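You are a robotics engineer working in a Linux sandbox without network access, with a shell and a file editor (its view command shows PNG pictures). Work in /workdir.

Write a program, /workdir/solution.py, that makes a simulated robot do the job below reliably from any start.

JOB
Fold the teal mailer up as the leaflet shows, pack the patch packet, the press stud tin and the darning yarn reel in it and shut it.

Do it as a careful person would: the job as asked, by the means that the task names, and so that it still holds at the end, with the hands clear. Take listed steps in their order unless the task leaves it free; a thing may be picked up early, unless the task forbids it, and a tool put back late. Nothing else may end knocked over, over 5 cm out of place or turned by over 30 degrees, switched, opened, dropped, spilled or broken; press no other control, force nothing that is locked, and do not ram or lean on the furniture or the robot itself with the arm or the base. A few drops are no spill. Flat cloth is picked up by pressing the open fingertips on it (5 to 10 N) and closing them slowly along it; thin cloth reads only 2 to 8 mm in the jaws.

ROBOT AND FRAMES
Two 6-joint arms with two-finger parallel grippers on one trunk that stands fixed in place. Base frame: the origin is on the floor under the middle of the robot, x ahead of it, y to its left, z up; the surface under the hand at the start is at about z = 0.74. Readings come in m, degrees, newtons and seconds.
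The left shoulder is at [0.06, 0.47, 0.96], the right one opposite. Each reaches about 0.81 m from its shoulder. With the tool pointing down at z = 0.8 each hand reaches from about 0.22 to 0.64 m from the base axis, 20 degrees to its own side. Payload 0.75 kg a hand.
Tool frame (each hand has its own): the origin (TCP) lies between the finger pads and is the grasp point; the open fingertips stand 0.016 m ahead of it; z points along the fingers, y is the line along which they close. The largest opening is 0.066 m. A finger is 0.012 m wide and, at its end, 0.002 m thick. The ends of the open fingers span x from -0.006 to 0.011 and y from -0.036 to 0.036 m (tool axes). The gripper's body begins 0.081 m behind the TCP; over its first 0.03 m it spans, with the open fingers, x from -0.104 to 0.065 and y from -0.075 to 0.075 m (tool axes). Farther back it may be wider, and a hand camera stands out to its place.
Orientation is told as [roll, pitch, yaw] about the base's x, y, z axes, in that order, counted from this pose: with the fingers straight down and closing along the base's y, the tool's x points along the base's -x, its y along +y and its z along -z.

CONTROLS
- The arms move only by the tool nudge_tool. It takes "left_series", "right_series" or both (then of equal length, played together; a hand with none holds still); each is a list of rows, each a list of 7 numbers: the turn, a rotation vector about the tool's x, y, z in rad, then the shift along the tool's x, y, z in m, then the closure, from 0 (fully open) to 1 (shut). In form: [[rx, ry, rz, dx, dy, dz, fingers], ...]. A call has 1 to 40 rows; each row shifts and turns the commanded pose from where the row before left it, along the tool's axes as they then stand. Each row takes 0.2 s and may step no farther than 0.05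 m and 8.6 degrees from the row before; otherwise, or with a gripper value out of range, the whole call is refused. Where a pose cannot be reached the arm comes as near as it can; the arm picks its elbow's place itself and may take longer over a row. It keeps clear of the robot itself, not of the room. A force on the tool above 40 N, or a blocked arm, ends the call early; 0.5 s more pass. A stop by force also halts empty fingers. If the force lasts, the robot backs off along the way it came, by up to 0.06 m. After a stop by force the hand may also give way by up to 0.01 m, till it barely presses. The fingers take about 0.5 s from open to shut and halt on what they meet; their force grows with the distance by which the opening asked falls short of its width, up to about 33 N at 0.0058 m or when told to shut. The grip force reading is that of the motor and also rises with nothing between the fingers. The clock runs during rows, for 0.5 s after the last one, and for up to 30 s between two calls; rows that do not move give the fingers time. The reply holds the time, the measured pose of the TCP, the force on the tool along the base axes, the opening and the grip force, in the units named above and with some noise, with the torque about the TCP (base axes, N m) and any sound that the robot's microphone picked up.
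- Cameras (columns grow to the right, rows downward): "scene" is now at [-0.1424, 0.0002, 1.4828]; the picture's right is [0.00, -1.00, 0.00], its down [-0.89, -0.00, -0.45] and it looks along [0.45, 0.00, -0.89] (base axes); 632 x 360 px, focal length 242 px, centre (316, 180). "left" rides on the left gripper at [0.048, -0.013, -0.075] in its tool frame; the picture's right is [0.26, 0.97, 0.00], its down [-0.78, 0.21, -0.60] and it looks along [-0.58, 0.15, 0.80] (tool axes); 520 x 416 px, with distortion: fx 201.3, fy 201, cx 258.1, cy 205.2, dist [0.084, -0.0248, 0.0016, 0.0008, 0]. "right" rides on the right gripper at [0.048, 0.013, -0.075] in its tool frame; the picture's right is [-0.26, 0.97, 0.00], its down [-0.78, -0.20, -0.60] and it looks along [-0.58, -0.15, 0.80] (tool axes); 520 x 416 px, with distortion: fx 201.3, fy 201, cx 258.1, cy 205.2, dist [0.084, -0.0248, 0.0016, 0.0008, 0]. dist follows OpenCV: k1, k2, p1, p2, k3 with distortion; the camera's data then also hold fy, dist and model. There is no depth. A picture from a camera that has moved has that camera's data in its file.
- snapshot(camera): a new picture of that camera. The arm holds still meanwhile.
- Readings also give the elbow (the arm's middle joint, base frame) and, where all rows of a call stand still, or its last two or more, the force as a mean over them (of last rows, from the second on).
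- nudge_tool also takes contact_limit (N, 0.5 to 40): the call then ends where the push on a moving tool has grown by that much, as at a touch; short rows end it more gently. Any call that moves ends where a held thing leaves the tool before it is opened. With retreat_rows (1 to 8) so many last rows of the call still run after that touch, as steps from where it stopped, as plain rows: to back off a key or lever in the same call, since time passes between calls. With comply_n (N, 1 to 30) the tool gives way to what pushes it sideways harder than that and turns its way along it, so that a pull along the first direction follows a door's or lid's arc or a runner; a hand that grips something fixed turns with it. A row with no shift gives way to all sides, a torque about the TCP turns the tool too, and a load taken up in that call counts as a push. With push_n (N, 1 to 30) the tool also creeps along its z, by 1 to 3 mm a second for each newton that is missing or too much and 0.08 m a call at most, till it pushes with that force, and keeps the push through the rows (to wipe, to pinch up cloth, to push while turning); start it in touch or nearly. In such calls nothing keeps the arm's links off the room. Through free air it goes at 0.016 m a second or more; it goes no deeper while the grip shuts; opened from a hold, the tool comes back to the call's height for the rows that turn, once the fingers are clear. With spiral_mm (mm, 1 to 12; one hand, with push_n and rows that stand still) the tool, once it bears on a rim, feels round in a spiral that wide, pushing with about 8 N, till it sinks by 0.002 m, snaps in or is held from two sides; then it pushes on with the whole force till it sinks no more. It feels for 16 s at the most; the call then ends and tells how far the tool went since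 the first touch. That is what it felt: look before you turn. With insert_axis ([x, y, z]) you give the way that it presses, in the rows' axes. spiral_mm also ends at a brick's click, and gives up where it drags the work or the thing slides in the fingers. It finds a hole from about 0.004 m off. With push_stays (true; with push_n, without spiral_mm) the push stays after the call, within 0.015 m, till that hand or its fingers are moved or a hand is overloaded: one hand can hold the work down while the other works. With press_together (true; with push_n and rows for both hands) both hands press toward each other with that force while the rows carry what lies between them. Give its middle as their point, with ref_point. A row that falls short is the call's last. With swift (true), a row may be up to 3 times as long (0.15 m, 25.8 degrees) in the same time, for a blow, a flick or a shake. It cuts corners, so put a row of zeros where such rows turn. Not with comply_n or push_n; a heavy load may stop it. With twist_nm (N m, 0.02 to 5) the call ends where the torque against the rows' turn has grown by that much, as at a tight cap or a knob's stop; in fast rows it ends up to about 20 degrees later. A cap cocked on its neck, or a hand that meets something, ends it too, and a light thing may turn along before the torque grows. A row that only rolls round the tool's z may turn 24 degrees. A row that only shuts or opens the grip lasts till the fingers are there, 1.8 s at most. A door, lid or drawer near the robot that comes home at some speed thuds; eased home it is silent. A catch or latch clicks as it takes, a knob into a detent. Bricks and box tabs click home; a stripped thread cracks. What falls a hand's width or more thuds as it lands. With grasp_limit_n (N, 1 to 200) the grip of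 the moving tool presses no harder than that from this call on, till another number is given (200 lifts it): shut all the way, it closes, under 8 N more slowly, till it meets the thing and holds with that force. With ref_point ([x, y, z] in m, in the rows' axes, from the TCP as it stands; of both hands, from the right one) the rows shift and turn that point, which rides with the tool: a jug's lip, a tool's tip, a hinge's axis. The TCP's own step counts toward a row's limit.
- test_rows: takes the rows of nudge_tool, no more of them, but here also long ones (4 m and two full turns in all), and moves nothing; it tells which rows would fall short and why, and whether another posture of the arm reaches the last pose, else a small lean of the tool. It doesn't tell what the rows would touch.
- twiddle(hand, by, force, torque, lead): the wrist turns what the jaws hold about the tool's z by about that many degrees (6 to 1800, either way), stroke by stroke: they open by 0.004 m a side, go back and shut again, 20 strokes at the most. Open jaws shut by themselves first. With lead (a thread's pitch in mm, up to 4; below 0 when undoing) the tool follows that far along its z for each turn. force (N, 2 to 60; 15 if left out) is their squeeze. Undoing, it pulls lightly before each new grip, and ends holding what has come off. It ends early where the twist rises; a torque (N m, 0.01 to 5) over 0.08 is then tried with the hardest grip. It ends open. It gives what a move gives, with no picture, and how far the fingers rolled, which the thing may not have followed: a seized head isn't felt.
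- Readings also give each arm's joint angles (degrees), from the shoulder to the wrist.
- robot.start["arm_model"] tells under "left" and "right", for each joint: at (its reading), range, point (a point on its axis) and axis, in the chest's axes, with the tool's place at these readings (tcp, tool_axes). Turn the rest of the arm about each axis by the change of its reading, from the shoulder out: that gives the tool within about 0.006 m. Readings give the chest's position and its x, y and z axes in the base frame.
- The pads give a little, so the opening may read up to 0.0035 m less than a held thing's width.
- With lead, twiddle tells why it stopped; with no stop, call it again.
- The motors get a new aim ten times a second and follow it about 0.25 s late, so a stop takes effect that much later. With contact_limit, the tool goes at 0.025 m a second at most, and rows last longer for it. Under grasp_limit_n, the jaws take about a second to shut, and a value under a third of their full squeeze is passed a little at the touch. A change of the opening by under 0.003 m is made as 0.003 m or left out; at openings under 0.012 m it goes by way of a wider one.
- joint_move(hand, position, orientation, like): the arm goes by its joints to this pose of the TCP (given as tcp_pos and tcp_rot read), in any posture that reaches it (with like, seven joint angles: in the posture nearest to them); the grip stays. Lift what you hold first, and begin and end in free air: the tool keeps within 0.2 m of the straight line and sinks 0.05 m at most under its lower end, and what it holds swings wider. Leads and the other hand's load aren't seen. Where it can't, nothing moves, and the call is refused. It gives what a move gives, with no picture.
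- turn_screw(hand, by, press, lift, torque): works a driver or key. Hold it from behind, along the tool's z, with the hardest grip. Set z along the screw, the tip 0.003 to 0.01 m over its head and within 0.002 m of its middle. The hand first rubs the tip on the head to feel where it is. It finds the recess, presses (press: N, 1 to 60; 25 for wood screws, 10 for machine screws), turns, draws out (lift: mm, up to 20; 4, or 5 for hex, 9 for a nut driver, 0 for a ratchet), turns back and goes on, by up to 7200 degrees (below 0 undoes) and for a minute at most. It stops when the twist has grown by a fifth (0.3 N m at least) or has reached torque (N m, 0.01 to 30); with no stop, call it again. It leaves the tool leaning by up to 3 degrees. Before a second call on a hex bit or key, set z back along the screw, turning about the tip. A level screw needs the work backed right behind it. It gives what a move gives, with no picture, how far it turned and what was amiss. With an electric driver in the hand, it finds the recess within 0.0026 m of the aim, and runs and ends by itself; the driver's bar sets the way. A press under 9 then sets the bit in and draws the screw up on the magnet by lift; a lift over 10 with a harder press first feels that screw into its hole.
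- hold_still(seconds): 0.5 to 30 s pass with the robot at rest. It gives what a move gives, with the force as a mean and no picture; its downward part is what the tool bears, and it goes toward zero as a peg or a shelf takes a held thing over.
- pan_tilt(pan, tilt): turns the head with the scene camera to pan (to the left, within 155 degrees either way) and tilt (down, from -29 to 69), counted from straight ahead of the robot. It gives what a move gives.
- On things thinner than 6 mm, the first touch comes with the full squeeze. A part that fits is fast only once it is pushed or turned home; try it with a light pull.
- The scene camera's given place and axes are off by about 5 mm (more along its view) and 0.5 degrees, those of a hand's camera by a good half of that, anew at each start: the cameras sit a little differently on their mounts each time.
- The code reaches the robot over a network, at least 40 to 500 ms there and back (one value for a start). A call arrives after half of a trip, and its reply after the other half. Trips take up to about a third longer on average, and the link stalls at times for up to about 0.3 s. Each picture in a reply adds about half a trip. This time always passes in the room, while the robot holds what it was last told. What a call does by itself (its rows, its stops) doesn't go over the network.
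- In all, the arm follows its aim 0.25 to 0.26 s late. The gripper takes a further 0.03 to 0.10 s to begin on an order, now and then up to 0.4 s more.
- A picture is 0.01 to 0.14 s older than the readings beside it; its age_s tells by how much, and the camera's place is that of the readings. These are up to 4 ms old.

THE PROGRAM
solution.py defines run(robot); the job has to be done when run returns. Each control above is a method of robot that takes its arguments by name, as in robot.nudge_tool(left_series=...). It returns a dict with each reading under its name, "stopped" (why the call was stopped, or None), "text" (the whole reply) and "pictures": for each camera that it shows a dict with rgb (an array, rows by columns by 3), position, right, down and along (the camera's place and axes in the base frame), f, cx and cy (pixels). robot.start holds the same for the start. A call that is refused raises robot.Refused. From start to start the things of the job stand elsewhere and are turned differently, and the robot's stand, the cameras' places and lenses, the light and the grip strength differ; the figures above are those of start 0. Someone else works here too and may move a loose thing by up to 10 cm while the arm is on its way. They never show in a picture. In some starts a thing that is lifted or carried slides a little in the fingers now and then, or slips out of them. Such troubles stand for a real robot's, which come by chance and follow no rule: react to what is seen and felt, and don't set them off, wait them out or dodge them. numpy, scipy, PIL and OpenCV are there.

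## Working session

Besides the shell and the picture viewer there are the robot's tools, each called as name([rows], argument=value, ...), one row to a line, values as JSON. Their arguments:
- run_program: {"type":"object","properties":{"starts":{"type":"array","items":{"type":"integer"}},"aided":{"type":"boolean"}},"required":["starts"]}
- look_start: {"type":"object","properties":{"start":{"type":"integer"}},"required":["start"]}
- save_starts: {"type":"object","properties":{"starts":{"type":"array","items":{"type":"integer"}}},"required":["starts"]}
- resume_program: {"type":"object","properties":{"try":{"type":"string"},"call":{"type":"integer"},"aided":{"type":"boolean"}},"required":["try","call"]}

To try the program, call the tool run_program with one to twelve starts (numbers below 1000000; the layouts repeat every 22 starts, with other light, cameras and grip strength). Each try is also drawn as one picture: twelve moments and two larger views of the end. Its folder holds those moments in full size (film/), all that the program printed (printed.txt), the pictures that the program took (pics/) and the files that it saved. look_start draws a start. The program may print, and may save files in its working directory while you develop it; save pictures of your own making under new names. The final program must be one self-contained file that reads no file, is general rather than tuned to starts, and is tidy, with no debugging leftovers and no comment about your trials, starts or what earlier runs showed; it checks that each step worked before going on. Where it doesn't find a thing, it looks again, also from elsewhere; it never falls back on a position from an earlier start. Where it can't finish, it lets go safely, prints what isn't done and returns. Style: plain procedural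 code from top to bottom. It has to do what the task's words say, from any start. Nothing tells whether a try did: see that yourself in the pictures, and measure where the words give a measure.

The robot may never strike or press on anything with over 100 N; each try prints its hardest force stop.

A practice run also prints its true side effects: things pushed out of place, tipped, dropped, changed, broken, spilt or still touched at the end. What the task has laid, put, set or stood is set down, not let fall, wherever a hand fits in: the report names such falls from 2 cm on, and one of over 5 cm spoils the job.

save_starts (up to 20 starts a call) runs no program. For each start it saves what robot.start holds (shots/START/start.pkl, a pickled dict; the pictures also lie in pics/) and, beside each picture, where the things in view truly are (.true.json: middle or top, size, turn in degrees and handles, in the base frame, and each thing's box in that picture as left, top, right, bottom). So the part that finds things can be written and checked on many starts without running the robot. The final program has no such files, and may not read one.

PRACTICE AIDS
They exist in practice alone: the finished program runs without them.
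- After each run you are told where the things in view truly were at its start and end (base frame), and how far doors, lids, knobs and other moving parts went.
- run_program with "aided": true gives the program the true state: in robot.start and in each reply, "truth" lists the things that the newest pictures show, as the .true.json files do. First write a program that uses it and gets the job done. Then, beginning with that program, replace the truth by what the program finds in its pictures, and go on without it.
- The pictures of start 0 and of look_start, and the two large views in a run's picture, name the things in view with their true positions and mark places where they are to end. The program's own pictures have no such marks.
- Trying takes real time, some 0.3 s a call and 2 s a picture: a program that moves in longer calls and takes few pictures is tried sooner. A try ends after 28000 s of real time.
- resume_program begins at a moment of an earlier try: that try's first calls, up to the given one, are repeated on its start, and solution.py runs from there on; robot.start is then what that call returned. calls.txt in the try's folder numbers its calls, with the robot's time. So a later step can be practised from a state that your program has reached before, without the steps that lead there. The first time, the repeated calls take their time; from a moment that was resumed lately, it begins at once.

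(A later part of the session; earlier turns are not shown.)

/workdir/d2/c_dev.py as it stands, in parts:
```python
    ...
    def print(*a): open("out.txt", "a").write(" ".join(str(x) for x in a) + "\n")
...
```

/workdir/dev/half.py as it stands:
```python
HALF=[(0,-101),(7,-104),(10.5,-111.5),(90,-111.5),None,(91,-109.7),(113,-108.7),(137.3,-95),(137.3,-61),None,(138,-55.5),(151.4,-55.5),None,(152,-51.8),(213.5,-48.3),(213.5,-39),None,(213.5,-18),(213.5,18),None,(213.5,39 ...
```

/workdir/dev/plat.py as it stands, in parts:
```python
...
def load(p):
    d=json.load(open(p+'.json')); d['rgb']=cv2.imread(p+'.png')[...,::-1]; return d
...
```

```bash
cd /workdir && cat d2/d_steps.py; echo ------; cat d2/r5.py; echo -----; cat d2/r6.py; cat mk.sh
```

```text
# ---------------------------------------------------------------- steps

NO_PUSH = np.zeros(3)
FLAT = tool((0, 0, 1), (0, 1, 0))


def parked(s):
    return dict(p=vec(300 * s, 330, 240), R=tool((0.15 * s, 0, 1), (0.6 * s, -0.8, 0)), push=NO_PUSH, wrist=1)


def drag(x, y, yaw):
    def spots(box, z, **more):
        return {s: on("base", (70 * s, 0, z), tool((0.3 * s, -0.05, 1), (0.6 * s, -0.8, 0)), box=box, **more) for s in HAND}
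    old, new = S["box"], flat_box(x, y, yaw)
    stages = [spots(old, 50, gap=0), spots(old, 10), spots(old, 1, rows=2), spots(old, 1, rows=2, push=-6 * UP)]
    move({s: [g[s] for g in stages] for s in HAND})
    move({s: [g, {}] for s, g in spots(new, 1).items()}, step=10)
    S["box"] = new
    move({s: [spots(new, 3, rows=2, push=NO_PUSH)[s], spots(new, 50)[s]] for s in HAND})


def lid_grip(s):
    return "lid", vec(64 * s, 154, MID), tool((s * cos(20), sin(20), 0), (0, -1, 0))


def pinch(s, grip, via=(), distance=70, opening=66):
    goal = on(*grip)
    move({s: [*via, backed(goal, distance, gap=opening), goal]})
    move({s: [dict(gap=0, rows=4), dict(rows=2)]})
    S["hold"][s] = grip


def let_go(s, distance=70, opening=45, then=()):
    S["hold"].pop(s)
    move({s: [dict(gap=opening, rows=3, push=NO_PUSH), {}, backed(S["aim"][s], distance, gap=opening, push=NO_PUSH), *then]})


def seesaw():
    flat = S["box"]
    R = tool((0.3, 0.42, 1), (0, 1, 0))
    press = lambda z, **more: on("base", (35, -103, z), R, box=flat, **more)
    raised = tipped(flat, (0, 222 - flat["p"][1], 0), (28, 0, 0))
    ready = backed(on(*lid_grip(LEFT), box=raised), 90, gap=66, wrist=1)
    move({RIGHT: [on("base", (110, 20, 100)), on("base", (60, -40, 100), R, wrist=1), press(25), press(4, rows=3), press(-12, rows=5)],
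          LEFT: [on("base", (-150, 60, 150)), ready]})
    S["box"] = raised
    peek("seesaw", adopt=True)
    pinch(LEFT, lid_grip(LEFT))
    peek("pinched")
    move({RIGHT: [press(10, rows=3), on("base", (45, -95, 50), box=flat), on("base", (130, -60, 190), box=flat), parked(RIGHT)]})


def note_hold(s):
    panel = S["hold"][s][0]
    p0, R0 = frames(S["box"])[panel]
    p, R = tip_pose(s)
    S["hold"][s] = (panel, R0.T @ (p - p0), R0.T @ R)


def square_up():
    """The hand on the front wall stands it upright and sets the mailer down level."""
    note_hold(*S["hold"])
    level = dict(S["box"], p=vec(0, 378, 1), R=EYE, front=91)
    follow(dict(level, p=vec(0, 378, 5)), level)
    peek("squared", adopt=True)


def holder_grip(s, lean=37, x=25):
    return "front", vec(x * s, -76, MID), tool((s * sin(lean), -cos(lean), 0), (s, 0, 0))


def swap(s):
    """The free hand s takes the front wall and the other lets it go."""
    grip = holder_grip(s)
    pinch(s, grip, via=[dict(backed(on(*grip), 110), wrist=1)], distance=60, opening=36)
    let_go(-s, 70, opening=30, then=[dict(p=on("base", (-200 * s, -60, 170))["p"])])
    peek("swapped", ("scene", HAND[s]), adopt=True)
    square_up()


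def walls():
    home = flat_box(0, 378)
    pitched = lambda y, z, a, x=0, **k: dict(home, p=vec(x, y, z), R=rx(-a), **k)
    follow(tipped(home, (0, -110, 0), (22, 0, 0), (-10, -70, 34)), pitched(325, 145, 0, -30), pitched(345, 200, 25, -30))
    peek("shown", ("scene", "left"), adopt=True)
    note_hold(LEFT)
    grip = holder_grip(RIGHT, 21, 64)
    pinch(RIGHT, grip, via=[dict(backed(on(*grip), 70), p=vec(170, 250, 320), wrist=1)])
    peek("both", ("scene", "right"), adopt=True)
    for s in HAND:
        note_hold(s)
    mark("both")
    follow(pitched(360, 160, 32, -20, front=6, back=50), pitched(378, 110, 43, front=10, back=120), pitched(378, 110, 43, front=10, back=154))
    peek("back", ("scene",))
    S["reply"] = S["robot"].hold_still(seconds=5)
    peek("back", ("scene", "right"))
    follow(pitched(378, 80, 25, front=40, back=90), pitched(378, 25, 5, front=80, back=88), dict(home, p=vec(0, 378, 5), front=89, back=88))
    peek("89", adopt=True)
    for s in HAND:
        note_hold(s)
    follow(dict(home, front=89, back=88), push={RIGHT: (0, 0, -3)})
    peek("down")
    let_go(LEFT, 80, opening=60)
    peek("free", ("scene", "left"), adopt=True)
    mark("walls")


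def finger(point, R, opening, other, **more):
    """A goal that puts one fingertip at a point of the mailer, with the second finger toward the side given."""
    half = R[:, 1] * np.sign(R[:, 1] @ other) * opening / 2
    return on("base", vec(*point) + half, R, gap=opening, **more)


def ear(s, wall):
    """Pushes an ear round its crease with one finger and squeezes it toward its wall."""
    f = 1 if wall == "back" else -1
    name = side(s, wall + " ear")
    R = tool((s * sin(61), -0.06 * f, cos(61)), (0, -0.04, -1))
    at = lambda x, y, opening, **more: finger((s * x, f * y, 33), R, opening, (0, f, 0), **more)
    ready = at(122, 84, 0)
    move({s: [dict(ready, p=ready["p"] + vec(70 * s, 0, 45), wrist=1), ready, at(124, 56, 0), at(120, 38, 0), at(108, 26, 10), at(92, 20, 30),
              at(75, 22, 40), at(62, 30, 32), at(58, 42, 15, rows=2)]})
    S["reply"] = S["robot"].hold_still(seconds=3.5)
    peek("pushed " + name, ("scene", HAND[s]))
    S["box"][name] = 96
    loose = at(66, 28, 34)
    move({s: [loose, dict(p=loose["p"] + vec(22 * s, 0, 36))]})
    peek("off", ("scene", HAND[s]))
    move({s: [dict(p=loose["p"] + vec(110 * s, 0, 55))]})
    peek("free", ("scene", HAND[s]), adopt=True)


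def side_wall(s):
    """Lifts a side panel, curls it over the ears and squeezes its tabs into their slots."""
    level = dict(S["box"])
    rolled = dict(tipped(level, (-93.3 * s, 0, 0), (0, -14 * s, 0)), **{side(-s, "outer"): 14})
    def lean(a):
        forward = np.interp(a, (0, 10, 30), (28, 14, 0))
        return ry(s * a) @ rx(forward) @ tool((0, 0, 1), (0, -1, 0))
    at = lambda x, z, a, opening, **more: dict(finger((s * x, np.interp(z, (30, 80), (2, -12)), z), lean(a), opening, (s, 0, 0), **more))
    ready, under = at(250, 50, 55, 0, wrist=1), at(185, 38, 55, 0)
    arc = [at(165, 62, 48, 0), at(135, 80, 30, 0), at(102, 84, 10, 20), at(78, 73, 0, 36), at(68, 62, 0, 40), at(63, 45, 0, 42), at(62, 18, 0, 40)]
    move({s: [dict(ready, p=ready["p"] + vec(0, 0, 60))]})
    follow(rolled)
    move({s: [ready, under]})
    follow(level)
    move({s: arc}, step=12)
    peek("in", ("scene", HAND[s]))
    move({s: [at(68, 22, 0, 32, rows=2), at(76, 27, 0, 21, rows=3), at(82, 32, 0, 13, rows=3), at(86.5, 35, 0, 7, rows=3), dict(rows=2)]})
    print("gap", gap(s))
    S["box"].update({side(s, n): 90 for n in ("outer", "top", "inner")})
    move({s: [at(84, 28, 0, 12, rows=3), at(76, 28, 0, 28, rows=2), at(76, 80, 0, 28)]})
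    peek("rolled", ("scene", HAND[s]), adopt=True)
    press = lambda z, **more: on("base", (68 * s, 0, z), lean(52), gap=0, **more)
    move({s: [at(85, 85, 20, 0), press(70), press(57, rows=2), press(57, push=-16 * UP, rows=4), dict(rows=2)]})
    peek("pressed", ("scene", HAND[s]))
    move({s: [press(60, push=NO_PUSH, rows=2), on("base", (110 * s, 0, 110))]})
    peek("free", ("scene",), adopt=True)


ITEMS = {"patch packet": (LEFT, (-41, 6), 44, 18), "press stud tin": (RIGHT, (38, 19), 48, 20), "darning yarn reel": (RIGHT, (5, -19), 34, 30)}


def pack(name):
    s, (x, y), width, height = ITEMS[name]
    R = rx(19 + 0.42 * y) @ tool((0, 0, 1), (0, 1, 0))
    p, yaw, _ = S["trueitems"][name] if not DRY else dict(p=(vec(-274, 523, 0), 18, 0), t=(vec(311, 378, 0), 0, 0), y=(vec(221, 505, 0), 0, 0))[dict(pa="p", pr="t", da="y")[name[:2]]]
    yaw = wrap(yaw, 180) if name == "patch packet" else 0
    z = height / 2 - 2
    take = lambda up, **more: dict(more, p=vec(p[0], p[1], z + up), R=rz(yaw) @ R)
    put = lambda up, dy=0, **more: on("base", (x, y + dy, CARD + z + up), R, **more)
    move({s: [take(110, gap=66, wrist=1), take(35), take(0, rows=3)]})
    move({s: [dict(gap=0, rows=5), dict(rows=2)]}, grasp_limit_n=10)
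    print(name, "gap", gap(s))
    peek("grasp", (HAND[s],))
    move({s: [take(95), dict(p=vec(270 * s, p[1], 110)), dict(p=vec(250 * s, 360, 110), R=R, wrist=1), put(85, -20), put(25, -3), put(0, rows=4), dict(rows=2)]})
    peek("put", ("scene", HAND[s]))
    move({s: [dict(gap=width + 6, rows=4), put(30, -3), put(85, -20), dict(p=vec(240 * s, 360, 120))]})
    move({s: [dict(p=vec(280 * s, 370, 150))]}, grasp_limit_n=200)
    b = peek("packed", ("scene",), adopt=True)
    if not DRY:
        p, yaw, tilt = S["trueitems"][name]
        print(name, b["R"].T @ (p - b["p"]), yaw, tilt)


def flap_stroke(crease, outward, R):
    """Goals for a fingertip d beyond a crease of the lid and h in front of it; the other finger is behind."""
    return lambda d, h, opening, **more: on("lid", vec(*crease, MID) + d * vec(*outward, 0) + (h - opening / 2) * UP, R, gap=opening, **more)


def crease_wings():
    grips = {s: (side(s, "wing"), vec(107 * s, 176, MID), tool((s * cos(65), sin(65), 0), (s, 0, 0))) for s in HAND}
    move({s: [backed(on(*grip), 60, gap=40, wrist=1), on(*grip), dict(gap=0, rows=4), dict(rows=2)] for s, grip in grips.items()})
    S["hold"].update(grips)
    peek("held", adopt=True)
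    for s in HAND:
        note_hold(s)
    wings = lambda left, right: shaped(**{"left wing": left, "right wing": right})
    for shape in (wings(55, 55), wings(106, 55), wings(55, 106)):
        follow(shape, push={s: (-2 * s, 0, 0) for s in HAND})
        S["reply"] = S["robot"].hold_still(seconds=2.5)
        peek("wings")
    follow(wings(62, 62))
    S["hold"].clear()
    move({s: [dict(gap=16, rows=3), {}, backed(S["aim"][s], 50, gap=16)] for s in HAND})
    peek("wings free", adopt=True)
    mark("creased")


def crease_tuck():
    stop = lambda x, y, z, **more: on("base", (x, y, z), tool((0.72, 0.45, 0.53), (0.2, -0.3, -1)), gap=0, **more)
    move({RIGHT: [stop(170, 85, 110, wrist=1), stop(34, 72, 50), stop(34, 59, 50, rows=2)]})
    grip = "tuck", vec(30, 250, MID), tool((-cos(68), sin(68), 0), (-1, 0, 0))
    pinch(LEFT, grip, via=[dict(p=on("base", (-170, 40, 220))["p"]), backed(on(*grip), 50, gap=40, wrist=1)], distance=35, opening=40)
    peek("held", adopt=True)
    note_hold(LEFT)
    follow(shaped(lid=6, tuck=30), shaped(lid=4, tuck=70), push={LEFT: (0, 0, -2)})
    peek("tuck70")
    follow(shaped(lid=1, tuck=99), push={LEFT: (0, 0, -2)})
    S["reply"] = S["robot"].hold_still(seconds=3)
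    peek("tuck99", ("scene", "left"))
    follow(shaped(lid=10, tuck=60))
    let_go(LEFT, 45, opening=24)
    peek("tuck free", ("scene", "left"), adopt=True)
    mark("tuck")


def on_tuck(lid, angle, opening, d=27, **more):
    R = rx(-14) @ rz(np.interp(lid, (15, 40), (20, -4))) @ tool((0, 1, 0), (-1, 0, 0))
    first = vec(15, 216.4 + d * cos(angle), MID + d * sin(angle))
    return on("lid", first - R[:, 1] * np.sign(R[2, 1]) * opening / 2, R, box=shaped(lid=lid), gap=opening, **more)


def straddle():
    at = on_tuck
    lid, start = S["box"]["lid"], S["box"]["tuck"] - 12
    move({LEFT: [backed(at(lid, start, 50), 30, wrist=1), at(lid, start, 50), at(lid + 3, 75, 50, rows=2), at(15, 100, 42, rows=3), at(20, 114, 31, rows=3)]})
    peek("114", ("scene", "left"))
    settle(LEFT)
    peek("settled", ("scene", "left"))
    mark("straddle")


def shut_lid():
    at = on_tuck
    for lids in ((30, 40, 50), (58,), (69,)):
        move({LEFT: [at(lid, 116, 30, rows=2) for lid in lids]})
        peek("lid%d" % lids[-1], ("scene",))
        settle(LEFT)
        peek("lid%d" % lids[-1], ("scene", "left"))
    mark("entered")
    R = rx(38) @ tool((0, 0, 1), (-1, 0, 0))
    second = lambda lid, r, h, opening, **more: dict(more, R=R, gap=opening, p=on("lid", (15, 111.8 + r, -h), box=shaped(lid=lid))["p"] + R[:, 1] * np.sign(-R[1, 1]) * opening / 2)
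    move({LEFT: [second(70, 90, 0, 50, rows=3), second(80, 90, 0, 50, rows=2)]})
    peek("lid80", ("scene", "left"))
    move({LEFT: [second(80, 90, 25, 50), second(80, 90, 25, 0, rows=3)]})
    peek("off", ("scene", "left"))
    move({LEFT: [second(80, 92, 0, 0), second(92, 92, 0, 0, rows=4, push=-5 * UP)]})
    S["reply"] = S["robot"].hold_still(seconds=4)
    peek("home", ("scene", "left"))
    move({LEFT: [second(90, 92, 60, 0, push=NO_PUSH), parked(LEFT)], RIGHT: [dict(p=on("base", (50, 75, 48))["p"]), dict(p=on("base", (190, 80, 110))["p"])]})
    peek("free")
    S["reply"] = S["robot"].hold_still(seconds=10)
    peek("free")
    mark("shut")


def squeeze_wings():
    def at(s, angle, opening, d=34, **more):
        return flap_stroke((82.5 * s, 175), (s, 0), tool((s * cos(8), sin(8), 0), (0, -1, 0)))(d * cos(angle), d * sin(angle), opening, **more)
    move({s: [backed(at(s, 50, 54), 45, wrist=1), at(s, 50, 54), at(s, 70, 54, rows=2), at(s, 90, 54, rows=2)] for s in HAND})
    peek("wings90", ("scene", "left"))
    move({s: [at(s, 110, 50, rows=2), at(s, 130, 38, rows=2)] for s in HAND})
    peek("wings130", ("scene", "left"))
    move({s: [at(s, 145, 24, 36, rows=2), at(s, 160, 14, 36, rows=2)] for s in HAND})
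    S["reply"] = S["robot"].hold_still(seconds=3.5)
    peek("wings160", ("scene", "left"))
    move({s: [at(s, 135, 34, rows=2), at(s, 95, 48, rows=2), backed(at(s, 90, 48), 60)] for s in HAND})
    peek("wings free", ("scene", "left"), adopt=True)
    mark("wings")
------
def run(robot):
    begin_dev(robot)
    S["box"] = flat_box(22, 371, -2)
    move({s: [parked(s)] for s in HAND})
    robot.pan_tilt(pan=0, tilt=52)
    peek("start", adopt=True)
    drag(0, 295, 0); peek("drag", adopt=True)
    drag(0, 290, 1); peek("drag", adopt=True)
    seesaw()
    mark("lid")
    walls()
    ear(LEFT, "back")
    ear(LEFT, "front")
    mark("lears")
    swap(LEFT)
    mark("swap")
    ear(RIGHT, "back")
    ear(RIGHT, "front")
    mark("ears")
    side_wall(RIGHT)
    mark("right")
-----
def run(robot):
    start_from(robot, "020", "both")
    home = flat_box(0, 378)
    pitched = lambda y, z, a, x=0, **k: dict(home, p=vec(x, y, z), R=rx(-a), **k)
    follow(pitched(360, 160, 32, -20, front=6, back=50), pitched(378, 110, 46, front=10, back=120), pitched(378, 110, 46, front=10, back=154, lid=-8))
    peek("154")
    for b in (164, 174, 182):
        follow(pitched(378, 110, 46, front=14, back=b, lid=150 - b))
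        S["reply"] = robot.hold_still(seconds=2)
        peek(str(b), ("scene", "right"))
        mark("b%d" % b)
    S["reply"] = robot.hold_still(seconds=3)
    peek(str(b), ("scene", "left"))
    follow(pitched(378, 80, 25, front=40, back=95), pitched(378, 25, 5, front=80, back=90), dict(home, p=vec(0, 378, 5), front=89, back=90))
    peek("89", adopt=True)
    for s in HAND:
        note_hold(s)
    follow(dict(home, front=92, back=90))
    peek("down")
    let_go(LEFT, 80, opening=60)
    peek("free", ("scene", "left"), adopt=True)
    mark("walls")
cat d2/a_base.py d2/b_move.py d2/c_dev.py d2/d_steps.py d2/$1.py > solution.py
```

```bash
cd /workdir && cat lv.py hp.py oo.sh o.sh call.sh; cat d2/dry.py; cat d2/r7.py d2/r8.py d2/r9.py d2/r10.py; ls -la runs/0{2,3}*/log.pkl runs/01[6-9]*/log.pkl; ls runs/004_start6 runs/004_start6/pics | head -60
```

```text
# python3 lv.py RUN idx... [c=cols] [s=scale] [o] (overlay true model) -> v/a.png
import sys,glob,pickle
exec(open('/workdir/d2/a_base.py').read())
a=sys.argv[1:]; run=sorted(glob.glob('/workdir/runs/'+a[0]+'*'))[-1]; L=pickle.load(open(run+'/log.pkl','rb')); cols=3; sc=1.0; idx=[]; ov=False
for x in a[1:]:
    if x.startswith('c='): cols=int(x[2:])
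    elif x.startswith('s='): sc=float(x[2:])
    elif x=='o': ov=True
    else: idx.append(int(x))
ims=[]
for i in idx:
    e=L[i]; P=e['pic']; im=np.ascontiguousarray(P['rgb'][:,:,::-1]); im=(255*(im/255.)**0.8).astype(np.uint8); k=3 if e['cam']=='scene' else 2
    im=cv2.resize(im,None,fx=k,fy=k,interpolation=cv2.INTER_CUBIC)
    if ov:
        F=frames(e['true']); Rc=np.array([P['right'],P['down'],P['along']])@TO_TABLE.T; c=to_table(P['position'])
        for n,v in PANELS.items():
            Q=(np.c_[v[3],np.full(len(v[3]),1.4)]@F[n][1].T+F[n][0]-c)@Rc.T
            if (Q[:,2]>5).all(): cv2.polylines(im,[(((Q[:,:2]/Q[:,2:])*P['f']+[P['cx'],P['cy']])*k).astype(np.int32)],True,(0,0,255))
    if e['cam']=='scene':
        h,w=im.shape[:2]; hw=int(w*0.17); hh=int(hw*0.8); cy=int(h*0.47); im=im[cy-hh:cy+hh,w//2-hw:w//2+hw]
    else: im=im[::-1,::-1]
    im=cv2.resize(im,(int(520*sc),int(416*sc)),interpolation=cv2.INTER_AREA)
    cv2.putText(im,"%d %s %s"%(i,e['cam'],e['tag']),(4,16),0,0.5,(0,255,255),1); ims.append(im)
cols=min(cols,len(ims))
while len(ims)%cols: ims.append(ims[0]*0)
cv2.imwrite('/workdir/v/a.png',np.vstack([np.hstack(ims[i:i+cols]) for i in range(0,len(ims),cols)]))
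import pickle,sys,glob
exec(open('/workdir/d2/a_base.py').read())
L=pickle.load(open(sorted(glob.glob('/workdir/runs/'+sys.argv[1]+'*'))[-1]+'/log.pkl','rb')); h=sys.argv[2]
for e in L[int(sys.argv[3]):]:
    if e['cam']=='scene':
        r=e['reply']; roll,pitch,yaw=r[h+'_tcp_rot']; R=TO_TABLE@rz(yaw)@ry(pitch)@rx(roll)@np.diag([-1.,1,-1]); p=to_table(r[h+'_tcp_pos'])+16*R[:,2]; b=e['true']
        print(e['tag'],(b['R'].T@(p-b['p'])).round(),(TO_TABLE@r[h+'_ft_force']).round(),r[h+'_finger_gap'],r[h+'_grip_force'])
sh o.sh 200 $1 | sed 's/Lfe=\(89\|90\).\? //; s/Rfe=\(89\|90\).\? //; s/Lbe=\(89\|90\).\? //; s/Rbe=\(89\|90\).\? //; s/Louter=\(89\|90\).\? Router=\(89\|90\).\? Ltop=8. Rtop=8.*//'
cat $(ls -d runs/${2:-*}* | tail -1)/out.txt | tail -n ${1:-100} | cut -c1-230
# usage: sh call.sh RUN mark -> call number
d=$(ls -d runs/$1* | tail -1); t=$(grep "MARK $2 " $d/out.txt | tail -1 | awk '{print $5}'); awk -v t=$t '$2<=t+0.05 && $4!="snapshot"{n=$1} END{print n}' $d/calls.txt
# dry run: python3 d2/dry.py  (runs solution.py on a perfect fake robot, prints clearances per move)
import sys, functools, pickle
from scipy.spatial import ConvexHull
dry = True
exec(open(sys.argv[1] if len(sys.argv) > 1 else '/workdir/solution.py').read())
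def boxpts(x, y, z): return [(a, b, c) for a in x for b in y for c in z]
def hulls(s, gap):
    g = gap / 2; H = {}
    for t, k in ((1, "f+"), (-1, "f-")):
        H[k] = boxpts((-6, 6), (t * g, t * (g + 2)), (16,)) + boxpts((-22, 24), (t * g, t * (g + 19)), (-47,)) + boxpts((-22, 28), (t * g, t * (g + 23)), (-58,)) + boxpts((-22, 20), (t * g, t * (g + 23)), (-81,))
    H["rail"] = boxpts((-24, 20), (-75, 75), (-81, -111)); H["motor"] = boxpts((-28, 28), (-32, 32), (-111, -222)); y = 15 * s
    H["cam"] = boxpts((42, 65), (y - 12, y + 12), (-73, -97)) + boxpts((20,), (y - 5, y + 5), (-90, -98))
    H["bump"] = [(x, y, z) for y in (-21, 21) for x, z in ((-63, -114), (-102, -96), (-111, -117), (-73, -140), (-30, -114), (-30, -135))]
    return {k: np.array(v, float) - [0, 0, 16] for k, v in H.items()}
def _samp(P, d=7):
    P = np.array(P, float); out = []
    for a, b in zip(P, np.roll(P, -1, 0)):
        k = max(1, int(np.linalg.norm(b - a) / 4)); out += [a + (b - a) * i / k for i in range(k)]
    out += [(x, y) for x in np.arange(P[:, 0].min() + 2, P[:, 0].max(), d) for y in np.arange(P[:, 1].min() + 2, P[:, 1].max(), d) if cv2.pointPolygonTest(P.astype(np.float32), (x, y), False) > 0]
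    return np.c_[np.array(out), np.full(len(out), 1.4)]
SAMP = {k: _samp(v[3]) for k, v in PANELS.items()}
@functools.lru_cache(None)
def planes(s, gap): return {k: np.unique(ConvexHull(v).equations.round(4), axis=0) for k, v in hulls(s, gap).items()}
@functools.lru_cache(None)
def hpts(s, gap):
    o = []
    for v in hulls(s, gap).values():
        for t in ConvexHull(v).simplices:
            a, b, c = v[t]; o += [a, b, c] + [x * u + y * (1 - u) for u in (.25, .5, .75) for x, y in ((a, b), (b, c), (a, c))]
    return np.unique(np.array(o).round(1), axis=0)
def dist(s, aim, P, parts):
    Q = (P - aim["p"]) @ aim["R"]; best = (999, "", 0)
    for k, E in planes(s, max(3, round(aim["gap"]))).items():
        if k[0] not in parts: continue
        d = (Q @ E[:, :3].T + E[:, 3]).max(1); i = d.argmin()
        if d[i] < best[0]: best = (d[i], k, i)
    return best
FRAMES = []
def dev_check(tracks, shapes):
    n = max(len(t) for t in tracks.values()); W = {}; qs = dict(S["joints"])
    def note(k, v, what=""):
        if k not in W or v < W[k][0]: W[k] = (v, what)
    for i in range(n):
        box = shapes[i] if shapes else S.get("box") or flat_box(0, 350); F = frames(box)
        C = np.vstack([SAMP[k] @ F[k][1].T + F[k][0] for k in PANELS]); N = np.concatenate([[k] * len(SAMP[k]) for k in PANELS])
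        aims = {s: tracks[s][min(i, len(tracks[s]) - 1)] if s in tracks else S["aim"][s] for s in HAND}
        pts = {s: hpts(s, max(3, round(a["gap"]))) @ a["R"].T + a["p"] for s, a in aims.items()}
        FRAMES.append((box, aims))
        if shapes: note("boxz", C[:, 2].min() - 1.4, short(N[C[:, 2].argmin()]))
        note("hands", min(dist(LEFT, aims[LEFT], pts[RIGHT], "frmcb")[0], dist(RIGHT, aims[RIGHT], pts[LEFT], "frmcb")[0]), "@%d" % i)
        for s in tracks:
            h = HAND[s][0].upper(); a = aims[s]; P = pts[s]; body = hpts(s, max(3, round(a["gap"])))[:, 2] < -45
            d, k, j = dist(s, a, C, "rmcb"); note(h + "body", d - 1.4, "%s/%s@%d" % (k, short(N[j]), i))
            m = N != (S["hold"][s][0] if s in S["hold"] else "")
            d, k, j = dist(s, a, C[m], "f"); note(h + "fing", d - 1.4, "%s@%d" % (short(N[m][j]), i))
            note(h + "table", P[body, 2].min()); note(h + "plat", np.maximum(P[:, 1] - 179, P[:, 2] - 95).min())
            q = ik(s, a["p"], a["R"], qs[s]); note(h + "jump", 25 - abs(q - qs[s]).max(), "@%d" % i); qs[s] = q
            mg = np.minimum(JOINT_HIGH - q, q - JOINT_LOW); note(h + "joint", mg.min(), "q%d=%d@%d" % (mg.argmin(), q[mg.argmin()], i)); note(h + "q4", abs(q[4]))
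            note(h + "reach", 605 - np.linalg.norm(a["p"] - WRIST * a["R"][:, 2] - shoulder(s)))
    lim = dict(boxz=-1, hands=25, body=18, fing=4, table=25, plat=20, jump=3, joint=8, q4=12, reach=25)
    import inspect; fr = [f for f in inspect.stack() if f.function not in ("dev_check", "move", "follow", "<module>")][0]
    bad = " ".join("%s=%.0f%s" % (k, v, "(" + w + ")" if w else "") for k, (v, w) in W.items() if v < lim[k if k in lim else k[1:]])
    if bad: print("  f%d-%d %s:%d" % (len(FRAMES) - n, len(FRAMES) - 1, fr.function, fr.lineno), bad)
class Fake:
    class Refused(Exception): pass
    def __init__(self):
        self.start = pickle.load(open('/workdir/shots/6/start.pkl', 'rb')); self.r = dict(self.start)
    def nudge_tool(self, left_series=None, right_series=None, **kw):
        self.r = dict(self.r, t=self.r["t"] + 0.2 * len(left_series or right_series) + 0.8, stopped=None, text="")
        for s in HAND:
            q = S["joints"][s] - joint_error(s, S["joints"][s]); p, R = fk(s, q); h = HAND[s]
            self.r[h + "_tcp_pos"] = TO_TABLE.T @ (p - TIP * R[:, 2] + TABLE_Z * UP) / 1000
            self.r[h + "_tcp_rot"] = Rotation.from_matrix(TO_TABLE.T @ R @ np.diag([-1., 1, -1])).as_euler("xyz", degrees=True)
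            self.r[h + "_joint angles"] = np.insert(q, 2, 0); self.r[h + "_finger_gap"] = max(S["aim"][s]["gap"], 2.2) / 1000
        return self.r
    def pan_tilt(self, **kw): return self.r
    def hold_still(self, seconds): return self.r
def draw(idx, name='/workdir/v/a.png'):
    rows = []
    for i in idx:
        box, aims = FRAMES[i]; F = frames(box); row = []
        for V in (np.array([[1, 0, 0], [0, -1, 0]]), np.array([[1, 0, 0], [0, 0, -1]]), np.array([[0, 1, 0], [0, 0, -1]])):
            im = np.full((300, 480, 3), 255, np.uint8); f = lambda P: (((P - [0, 375, 0]) @ V.T) * 0.8 + [240, 170 if V[1, 1] else 290]).astype(np.int32)
            for k, v in PANELS.items(): cv2.polylines(im, [f(np.c_[v[3], np.full(len(v[3]), 1.4)] @ F[k][1].T + F[k][0])], True, (120, 120, 0))
            for s, a in aims.items():
                for P in hulls(s, a["gap"]).values(): cv2.polylines(im, [cv2.convexHull(f(P @ a["R"].T + a["p"]))], True, (0, 0, 200) if s > 0 else (200, 0, 0))
            cv2.putText(im, str(i), (3, 15), 0, 0.5, (0, 0, 0)); row.append(im)
        rows.append(np.hstack(row))
    cv2.imwrite(name, np.vstack(rows))
run(Fake())
if len(sys.argv) > 2: draw([int(a) for a in sys.argv[2:]])
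def run(robot):
    start_from(robot, "023", "walls")
    square_up()
    ear(LEFT, "back")
    ear(LEFT, "front")
    mark("lears")
    swap(LEFT)
    mark("swap")
    ear(RIGHT, "back")
    ear(RIGHT, "front")
    square_up()
    mark("ears")
    side_wall(RIGHT)
    mark("right")
def run(robot):
    start_from(robot, "024", "ears")
    S["box"]["p"][2] -= 1
    side_wall(RIGHT)
    mark("right")
def run(robot):
    start_from(robot, "028", "tray")
    peek("start", adopt=True)
    for name in ITEMS:
        pack(name)
    mark("packed")
    pinch(RIGHT, lid_grip(RIGHT), via=[backed(on(*lid_grip(RIGHT)), 90, gap=50, wrist=1)], opening=50)
    tuck()
    mark("tuck")
    if DRY: S["box"]["tuck"] = 105
    move({LEFT: [on("base", (-150, 30, 230)), on("base", (-200, 60, 160), wrist=1)]})
    out_left = wing(LEFT)
    let_go(RIGHT, 80, opening=30)
    out_right = wing(RIGHT)
    S["reply"] = robot.hold_still(seconds=3.5)
    S["hold"].clear()
    move({LEFT: out_left, RIGHT: out_right})
    peek("wings", ("scene", "left", "right"), adopt=True)
    mark("wings")
def run(robot):
    start_from(robot, "033", "straddle")
    if DRY: S["box"].update({"left wing": 92, "right wing": 92, "lid": 90, "tuck":90})
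    shut_lid()
-rw-r--r-- 1 agent agent 12915174 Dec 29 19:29 runs/016_start6/log.pkl
-rw-r--r-- 1 agent agent 10366178 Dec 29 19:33 runs/017_start6/log.pkl
-rw-r--r-- 1 agent agent  6911786 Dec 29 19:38 runs/018_start6/log.pkl
-rw-r--r-- 1 agent agent 11492489 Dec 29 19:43 runs/019_start6/log.pkl
-rw-r--r-- 1 agent agent 34592837 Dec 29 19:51 runs/020_start6/log.pkl
-rw-r--r-- 1 agent agent  8802211 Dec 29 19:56 runs/021_start6/log.pkl
-rw-r--r-- 1 agent agent 13605282 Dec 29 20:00 runs/022_start6/log.pkl
-rw-r--r-- 1 agent agent  8803108 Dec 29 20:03 runs/023_start6/log.pkl
-rw-r--r-- 1 agent agent 31784578 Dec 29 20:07 runs/024_start6/log.pkl
-rw-r--r-- 1 agent agent  5380974 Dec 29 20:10 runs/025_start6/log.pkl
-rw-r--r-- 1 agent agent  8072033 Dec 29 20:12 runs/026_start6/log.pkl
-rw-r--r-- 1 agent agent 11414008 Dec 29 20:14 runs/027_start6/log.pkl
-rw-r--r-- 1 agent agent 24916810 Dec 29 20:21 runs/028_start6/log.pkl
-rw-r--r-- 1 agent agent 16155904 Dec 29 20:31 runs/029_start6/log.pkl
-rw-r--r-- 1 agent agent 14832426 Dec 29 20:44 runs/030_start6/log.pkl
-rw-r--r-- 1 agent agent 12914493 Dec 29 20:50 runs/031_start6/log.pkl
-rw-r--r-- 1 agent agent 13484413 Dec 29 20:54 runs/032_start6/log.pkl
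-rw-r--r-- 1 agent agent 10796418 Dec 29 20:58 runs/033_start6/log.pkl
-rw-r--r-- 1 agent agent 11519644 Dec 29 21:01 runs/034_start6/log.pkl
runs/004_start6:
calls.txt
film
film.png
log.pkl
pics
printed.txt
solution.py

runs/004_start6/pics:
000_left.json
000_left.png
000_right.json
000_right.png
000_scene.json
000_scene.png
003_scene.json
003_scene.png
006_left.json
006_left.png
008_left.json
008_left.png
011_left.json
011_left.png
013_left.json
013_left.png
016_left.json
016_left.png
018_left.json
018_left.png
020_left.json
020_left.png
023_left.json
023_left.png
025_left.json
025_left.png
027_left.json
027_left.png
030_left.json
030_left.png
032_left.json
032_left.png
034_left.json
034_left.png
038_right.json
038_right.png
040_right.json
040_right.png
043_right.json
043_right.png
045_right.json
045_right.png
048_right.json
048_right.png
050_right.json
050_right.png
053_right.json
053_right.png
055_right.json
055_right.png
```

```bash
cd /workdir && cat dev/armerr.py dev/e2.py; cat dev/flatfit.py | head -80; cat shots/6/pics/000_scene.true.json | head -60; ls shots/6 shots/6/pics
```

```text
exec(open('/workdir/dev/lib0.py').read()); print=_print
from scipy.optimize import least_squares
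F=pickle.load(open('dev/fits.pkl','rb'))
for run in ('004_start6','004_start9'):
  for h in HANDS:
    D=[(e,p,n) for r,e,p,n,res in F if r==run and e['cam']==h and n>100]
    def res(x,mode):
        o=[]
        for e,(c,Rc),n in D:
            p,R=read(h,e); c0,R0c=campose(e['pic']); q=ik(h,p,R)
            tc=R.T@(c0-p); Rm=R.T@R0c
            dq=x[:6].copy()
            if mode>0:
                w=p-0.2*R[:,2]; rr=np.hypot(w[0]-0.06,abs(w[1])-0.47)
                dq[1]+=x[15]*(rr-0.45)*10; dq[2]+=x[16]*(np.sin(np.radians(q[1]+q[2]))-0.85); dq[4]+=x[17]*np.hypot(R[0,2],R[1,2])*np.cos(np.radians(q[3])); dq[3]+=x[18]*np.hypot(R[0,2],R[1,2])*np.sin(np.radians(q[3]))
            p1,R1=fk(h,q+dq)
            cm=p1+R1@(tc+x[6:9]/1000)+x[12:15]/1000; Rcm=R1@rv2m(np.radians(x[9:12]))@Rm
            tt=R0c.T@(p+0.016*R[:,2]-c0)
            o.append(np.r_[((c+Rc@tt)-(cm+Rcm@tt))*1000,np.degrees(m2rv(Rc@Rcm.T))*2])
        return np.r_[np.ravel(o),x[:6]/3,x[6:9]/2,x[9:12]/0.3,x[12:15]/3,x[15:]/5]
    for mode in (0,1):
        s=least_squares(res,np.zeros(19),args=(mode,),loss='soft_l1'); r=s.fun[:len(D)*6].reshape(-1,6)
        print(run,h,mode,s.x.round(1),'rms',np.sqrt((r**2).mean(0)).round(1))
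def run(robot):
    init(robot)
    park={"left":([0.35,0.33,1.0],aim(-30,0)),"right":([0.35,-0.33,1.0],aim(30,0))}
    move(left=[park["left"]],right=[park["right"]])
    robot.pan_tilt(pan=0,tilt=52)
    angles(); box_truth()
    print(robot.test_rows(left_series=[[0,0,0,0,0,0.05,0],[0,0,0,-0.6,0,0.0,0]])["text"])
    for h in HANDS:
        s=SIDE[h]
        for (x,y,z,az,t,ro) in [(0.16,0,0.16,30,0,0),(0.12,0.0,0.08,30,0,0),(0.12,0.0,0.08,-30,0,0),(0.12,0.0,0.08,90,0,0),(0.10,0.10,0.10,45,10,0),(0.05,0.08,0.10,45,25,0),(0.0,0.18,0.10,45,40,0),(0.05,0.02,0.08,0,30,90),(0.15,0.02,0.06,0,45,90),(0.15,0.0,0.10,0,0,90),(0.12,-0.05,0.12,0,0,0),(0.04,-0.03,0.07,20,15,0),(0.16,0,0.16,30,0,0)]:
            R=A(90+s*(90-az),t,s*ro)
            move(**{h:[(W(s*x,y,z),R),(None,None),(None,None)]})
            show("",[h]); print(S["last"][h+"_joint angles"], ik(h,*S["cmd"][h]).round(1))
            snap(h)
        move(**{h:[park[h]]})
    done()
exec(open('/workdir/dev/lib0.py').read()); print=_print
from scipy.optimize import least_squares
import sys,os
HALF=[(0,-101.5),(7,-104.5),(10,-111.5),(90,-111.5),(118,-109),(137,-96),(137,-57),None,(137,-54),(151,-54),(151,-51),(214,-49),(214,49),(151,51),(151,54),(137,54),None,(137,57),(137,96),(118,109),(90,111.5),None,(90,116),(105,127),(118,145),(126,165),(126,198),(82,213),None,(76,217),(76,252),(71,263),(60,268),(0,268)]
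if os.path.exists('dev/half.py'): exec(open('dev/half.py').read())
def samples():
    P=[];N=[]
    for a,b in zip(HALF[:-1],HALF[1:]):
        if a is None or b is None: continue
        a=np.array(a,float);b=np.array(b,float);l=np.linalg.norm(b-a)
        if l<4: continue
        k=max(1,int(l/4)); t=(b-a)/l
        for u in (np.arange(k)+.5)/k:
            for s in (1,-1):
                p=a+(b-a)*u; P.append([s*p[0]/1e3,p[1]/1e3,0.0028]); N.append([s*t[1],-t[0],0])
    return np.array(P),np.array(N)
def teal(rgb):
    f=rgb.astype(np.float32); return (f[...,1]-f[...,0])/(f[...,1]+f[...,0]+30)
def samp(im,uv): return cv2.remap(im,uv[...,0].astype(np.float32),uv[...,1].astype(np.float32),cv2.INTER_LINEAR,borderValue=float('nan'))
def fit(pic,B):
    P,N=samples(); P=P@B[1].T+B[0]; N=N@B[1].T
    f=pic['rgb'].astype(np.float32); T=teal(pic['rgb']); G=cv2.GaussianBlur(f[...,1]-f[...,0],(0,0),0.6); V=f.max(2)
    c0,Rc=campose(pic); x=np.zeros(6)
    pose=lambda x:(c0+x[:3],rv2m(x[3:])@Rc)
    for rad in (25,18,12,8,5,4,4):
        uv=project(pic,P,pose(x)); n=project(pic,P+N*1e-4,pose(x))-uv; tt=project(pic,P+np.cross(N,[0,0,1])*1e-4,pose(x))-uv
        m=np.stack([tt[:,1],-tt[:,0]],1); m/=np.linalg.norm(m,axis=1)[:,None]+1e-12; m*=np.sign((m*n).sum(1))[:,None]
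        s=np.arange(-rad-3,rad+3.01,0.5); Q=uv[:,None]+m[:,None]*s[None,:,None]
        t=samp(T,Q); v=samp(V,Q); g=samp(G,Q)
        d=g[:,5:-7]-g[:,7:-5]; ok=(t[:,:-12]>0.15)&(t[:,12:]<-0.02)&(v[:,12:]>70)
        d=np.where(ok,d,0); d=np.nan_to_num(d); k=d.argmax(1); i=np.arange(len(k)); good=(d[i,k]>5)&(k>0)&(k<d.shape[1]-1)&(((P-pose(x)[0])@pose(x)[1][:,2])>0.03)
        k=np.clip(k,1,d.shape[1]-2); gg=np.stack([g[i,k+o] for o in range(1,12)],1); mid=(gg[:,0]+np.maximum(gg[:,-1],-10))/2
        off=((np.clip((gg-gg[:,-1:]*0)/(gg[:,:1]+1e-3),0,1)).sum(1)-5.5)*0.5
        off=((np.clip((gg-gg[:,-1:])/(gg[:,:1]-gg[:,-1:]+1e-3),0,1)).sum(1)-5.5)*0.5
        tgt=uv+m*(s[k+6]+off)[:,None]; good&=np.isfinite(off)
        r=lambda x:np.r_[((project(pic,P[good],pose(x))-tgt[good])*m[good]).sum(1),x[:3]/0.015,x[3:]/0.08]
        x=least_squares(r,x,loss='cauchy',f_scale=max(0.6,rad/6)).x
    e=r(x)[:-6]
    return pose(x),x,good.sum(),np.median(abs(e))
if __name__=='__main__':
  xs=np.arange(0,0.23,0.00025); ys=np.arange(0.28,-0.12,-0.00025)
  acc=0;wt=0;out=[]
  for run,B in (('004_start6',(np.array([0.371,-0.022,0.74]),rz(-92))),('004_start9',(np.array([0.392,-0.013,0.74]),rz(-88)))):
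    L=pickle.load(open(f'runs/{run}/log.pkl','rb'))
    for e in L:
        pose,x,n,res=fit(e['pic'],B); h=e['cam']
        out.append((run,e,pose,n,res))
        if h!='scene':
            p,R=read(h,e); dR=rv2m(x[3:]); tip=pose[0]+dR@(p+0.016*R[:,2]-campose(e['pic'])[0])-(p+0.016*R[:,2])
            print(h[0],n,round(res,2),'tip',(tip*1000).round(1),'rot tool',np.degrees(R.T@x[3:]).round(1),e[h+'_joint angles'])
        else: print(n,res,x)
        if h=='scene' or n<90: continue
        for s in (1,-1):
            X,Y=np.meshgrid(xs*s,ys); P=np.stack([X,Y,X*0+0.0028],-1)@B[1].T+B[0]
            uv=project(e['pic'],P,pose).astype(np.float32); f=e['pic']['rgb']
            m=cv2.erode(((cv2.morphologyEx(f.max(2),cv2.MORPH_CLOSE,np.ones((9,9))))>95).astype(np.float32),np.ones((7,7)))
            D=P-pose[0]; w=cv2.remap(m,uv[...,0],uv[...,1],cv2.INTER_LINEAR)*(0.1*abs(D[...,2])/np.linalg.norm(D,axis=2)**2)**5*(D@pose[1][:,2]>0.04)
            acc=acc+cv2.remap(f,uv[...,0],uv[...,1],cv2.INTER_CUBIC)*w[...,None]; wt=wt+w
  im=(acc/(wt[...,None]+1e-12)).astype(np.uint8).copy()
  for x in range(0,230,10): cv2.line(im,(x*4,0),(x*4,1600),(255,255,255),1) if x%50==0 else [cv2.circle(im,(x*4,y*4),1,(255,0,0),-1) for y in range(0,400,10)]
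  for y in range(-100,280,50): cv2.line(im,(0,(280-y)*4),(920,(280-y)*4),(255,255,255),1); cv2.putText(im,str(y),(2,(280-y)*4-3),0,0.6,(0,0,0))
  cv2.imwrite('v/a.png',im[...,::-1]); pickle.dump([(r,{k:v for k,v in e.items()},p,n,res) for r,e,p,n,res in out],open('dev/fits.pkl','wb'))
{"time_s": 0.0, "things": [{"name": "teal mailer", "centre": [0.371, -0.022, 0.741], "size": [0.186, 0.108, 0.003], "yaw": -92.0, "tilt": 0, "foot_top_z": [0.74, 0.743], "box": [256, 187, 309, 220]}, {"name": "patch packet", "centre": [0.523, 0.274, 0.749], "size": [0.07, 0.044, 0.018], "yaw": 18.0, "tilt": 0, "foot_top_z": [0.74, 0.758], "box": [192, 176, 209, 195]}, {"name": "teal mailer inside", "top": [0.375, -0.022, 0.743], "size": [0.142, 0.081], "yaw": -92.0}, {"name": "press stud tin", "centre": [0.378, -0.311, 0.75], "size": [0.048, 0.048, 0.02], "yaw": -125.0, "tilt": 0, "foot_top_z": [0.74, 0.76], "box": [348, 178, 360, 191]}, {"name": "darning yarn reel", "centre": [0.505, -0.221, 0.755], "size": [0.034, 0.034, 0.03], "yaw": -123.0, "tilt": 0, "foot_top_z": [0.74, 0.77], "box": [319, 159, 327, 170]}, {"name": "teal mailer right front ear", "centre": [0.286, -0.133, 0.741], "handles": [[0.289, -0.151, 0.741]], "moves": "turns", "axis": [-1.0, 0.03, 0.0], "pivot": [0.285, -0.109, 0.741], "now": -0.0, "shut_open": [90.0, 0.0], "box": [308, 208, 324, 223]}, {"name": "teal mailer right outer wall", "centre": [0.367, -0.144, 0.741], "moves": "turns", "axis": [-1.0, 0.03, 0.0], "pivot": [0.368, -0.115, 0.741], "now": -0.0, "shut_open": [90.0, 0.0], "box": [303, 184, 325, 210]}, {"name": "teal mailer right wall top", "centre": [0.367, -0.176, 0.741], "moves": "turns", "axis": [-1.0, 0.03, 0.0], "pivot": [0.367, -0.173, 0.741], "now": 0.0, "shut_open": [90.0, 0.0], "box": [318, 184, 326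, 206]}, {"name": "teal mailer right inner wall", "centre": [0.366, -0.208, 0.741], "handles": [[0.365, -0.229, 0.741]], "moves": "turns", "axis": [-1.0, 0.03, 0.0], "pivot": [0.366, -0.18, 0.741], "now": 0.0, "shut_open": [90.0, 0.0], "box": [320, 182, 340, 206]}, {"name": "teal mailer left outer wall", "centre": [0.375, 0.101, 0.741], "moves": "turns", "axis": [1.0, -0.03, 0.0], "pivot": [0.374, 0.072, 0.741], "now": -0.0, "shut_open": [90.0, 0.0], "box": [240, 195, 258, 223]}, {"name": "teal mailer left front ear", "centre": [0.293, 0.094, 0.741], "handles": [[0.297, 0.113, 0.741]], "moves": "turns", "axis": [1.0, -0.03, 0.0], "pivot": [0.29, 0.071, 0.741], "now": -0.0, "shut_open": [90.0, 0.0], "box": [245, 220, 260, 235]}, {"name": "teal mailer left wall top", "centre": [0.376, 0.133, 0.741], "moves": "turns", "axis": [1.0, -0.03, 0.0], "pivot": [0.376, 0.13, 0.741], "now": 0.0, "shut_open": [90.0, 0.0], "box": [239, 199, 241, 223]}, {"name": "teal mailer right back ear", "centre": [0.449, -0.138, 0.741], "handles": [[0.445, -0.156, 0.741]], "moves": "turns", "axis": [-1.0, 0.03, 0.0], "pivot": [0.452, -0.114, 0.741], "now": 0.0, "shut_open": [90.0, 0.0], "box": [300, 175, 314, 186]}, {"name": "teal mailer front wall", "centre": [0.288, -0.019, 0.741], "moves": "turns", "axis": [0.03, 1.0, 0.0], "pivot": [0.317, -0.02, 0.741], "now": 0.0, "shut_open": [90.0, 0.0], "box": [259, 210, 312, 234]}, {"name": "teal mailer left inner wall", "centre": [0.377, 0.165, 0.741], "handles": [[0.377, 0.186, 0.741]], "moves": "turns", "axis": [1.0, -0.03, 0.0], "pivot": [0.376, 0.136, 0.741], "now": 0.0, "shut_open": [90.0, 0.0], "box": [222, 199, 239, 225]}, {"name": "teal mailer left back ear", "centre": [0.456, 0.09, 0.741], "handles": [[0.453, 0.108, 0.741]], "moves": "turns", "axis":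 [1.0, -0.03, 0.0], "pivot": [0.457, 0.066, 0.741], "now": 0.0, "shut_open": [90.0, 0.0], "box": [243, 184, 257, 197]}]}shots/6:
pics
start.pkl

shots/6/pics:
000_left.json
000_left.png
000_left.true.json
000_right.json
000_right.png
000_right.true.json
000_scene.json
000_scene.png
000_scene.true.json
```

```bash
cd /workdir && python3 - <<'E'
import pickle,glob
for r in sorted(glob.glob('runs/0[123]*/log.pkl')):
    if int(r[5:8])<20: continue
    L=pickle.load(open(r,'rb')); print(r[5:8],' '.join('%d:%s%s'%(i,e['tag'].replace(' ','_'),'' if e['cam']=='scene' else '/'+e['cam'][0]) for i,e in enumerate(L)))
E
python3 lv.py 020 3 4 5 6 7 8 9 10 11 12 13 14 c=4 s=0.8
```

```text
020 0:start 1:drag 2:drag 3:seesaw 4:pinched 5:shown 6:shown/l 7:both 8:both/r 9:back 10:back 11:back/r 12:89 13:down 14:free 15:free/l 16:pushed_left_back_ear 17:pushed_left_back_ear/l 18:free 19:free/l 20:pushed_left_front_ear 21:pushed_left_front_ear/l 22:free 23:free/l 24:swapped 25:swapped/l 26:pushed_right_back_ear 27:pushed_right_back_ear/r 28:free 29:free/r 30:pushed_right_front_ear 31:pushed_right_front_ear/r 32:free 33:free/r 34:under 35:under/r 36:arc0 37:arc1 38:arc2 39:arc3 40:arc3/r 41:arc4 42:arc5 43:arc6 44:arc6/r 45:arc7 46:arc8 47:shut 48:shut/r 49:free 50:free/r
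021 0:154 1:160 2:160/r 3:166 4:166/r 5:172 6:172/r 7:178 8:178/r 9:89 10:down 11:free 12:free/l
022 0:start 1:upright 2:under 3:under/r 4:arc0 5:arc1 6:arc2 7:arc3 8:arc3/r 9:arc4 10:arc5 11:arc5/r 12:arc6 13:arc7 14:arc7/r 15:arc8 16:shut 17:shut/r 18:free 19:free/r
023 0:154 1:164 2:164/r 3:174 4:174/r 5:182 6:182/r 7:182 8:182/l 9:89 10:down 11:free 12:free/l
024 0:squared 1:pushed_left_back_ear 2:pushed_left_back_ear/l 3:off 4:off/l 5:free 6:free/l 7:pushed_left_front_ear 8:pushed_left_front_ear/l 9:off 10:off/l 11:free 12:free/l 13:swapped 14:swapped/l 15:squared 16:pushed_right_back_ear 17:pushed_right_back_ear/r 18:off 19:off/r 20:free 21:free/r 22:pushed_right_front_ear 23:pushed_right_front_ear/r 24:off 25:off/r 26:free 27:free/r 28:squared 29:under 30:under/r 31:arc0 32:arc1 33:arc2 34:arc3 35:arc3/r 36:arc4 37:arc5 38:arc5/r 39:arc6 40:arc7 41:arc7/r 42:arc8 43:shut 44:shut/r 45:free 46:free/r
025 0:in 1:in/r 2:shut 3:shut/r 4:shut2 5:shut2/r 6:free 7:free/r
026 0:touch 1:touch/r 2:press4 3:press4/r 4:press8 5:press8/r 6:press14 7:press14/r 8:press22 9:press22/r 10:free 11:free/r
027 0:look 1:look/r 2:look/l 3:low_squeeze 4:low_squeeze/r 5:low_squeeze_down 6:low_squeeze_down/r 7:free 8:free/r 9:press5 10:press5/r 11:press12 12:press12/r 13:press22 14:press22/r 15:free 16:free/r
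028 0:start 1:swapped 2:swapped/r 3:squared 4:in 5:in/l 6:rolled 7:rolled/l 8:pressed 9:pressed/l 10:free 11:tray 12:tray/l 13:tray/r 14:grasp/l 15:put 16:put/l 17:packed 18:grasp/r 19:put 20:put/r 21:packed 22:grasp/r 23:put 24:put/r 25:packed 26:tuck 27:tuck/l 28:free 29:free/l 30:wing 31:wing/l 32:wing 33:wing/r 34:wings 35:wings/l 36:wings/r
029 0:start 1:grasp/l 2:put 3:put/l 4:packed 5:grasp/r 6:put 7:put/r 8:packed 9:grasp/r 10:put 11:put/r 12:packed 13:tuck 14:tuck/l 15:free 16:free/l 17:wing 18:wing/l 19:wing 20:wing/r 21:wings 22:wings/l 23:wings/r
030 0:held 1:wing90 2:wing90/l 3:wing130 4:wing130/l 5:wing 6:wing/l 7:L_holds 8:wing90 9:wing90/r 10:wing130 11:wing130/r 12:wing 13:wing/r 14:wings 15:wings/l 16:tuck60 17:tuck60/l 18:tuck90 19:tuck90/l 20:tuck120 21:tuck120/l
031 0:held 1:wings 2:wings 3:wings 4:wings_free 5:wings90 6:wings90/l 7:wings130 8:wings130/l 9:wings160 10:wings160/l 11:wings_free 12:wings_free/l 13:held 14:tuck75 15:tuck115 16:tuck115/l 17:tuck_free 18:tuck_free/l
032 0:held 1:tuck75 2:tuck115 3:tuck115/l 4:tuck_free 5:tuck_free/l 6:100 7:100/l 8:114 9:114/l 10:alone 11:alone/l 12:lid30 13:lid30/r 14:lid50 15:lid50/r 16:lid60 17:lid60/r 18:lid68 19:lid68/r
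033 0:held 1:tuck70 2:tuck99 3:tuck99/l 4:tuck_free 5:tuck_free/l 6:114 7:114/l 8:settled 9:settled/l 10:lid50 11:lid50/r 12:lid58 13:lid58/r 14:lid68 15:lid68/r
034 0:lid50 1:lid50 2:lid50/l 3:lid58 4:lid58 5:lid58/l 6:lid69 7:lid69 8:lid69/l 9:lid80 10:lid80/l 11:off 12:off/l 13:home 14:home/l 15:free 16:free
```

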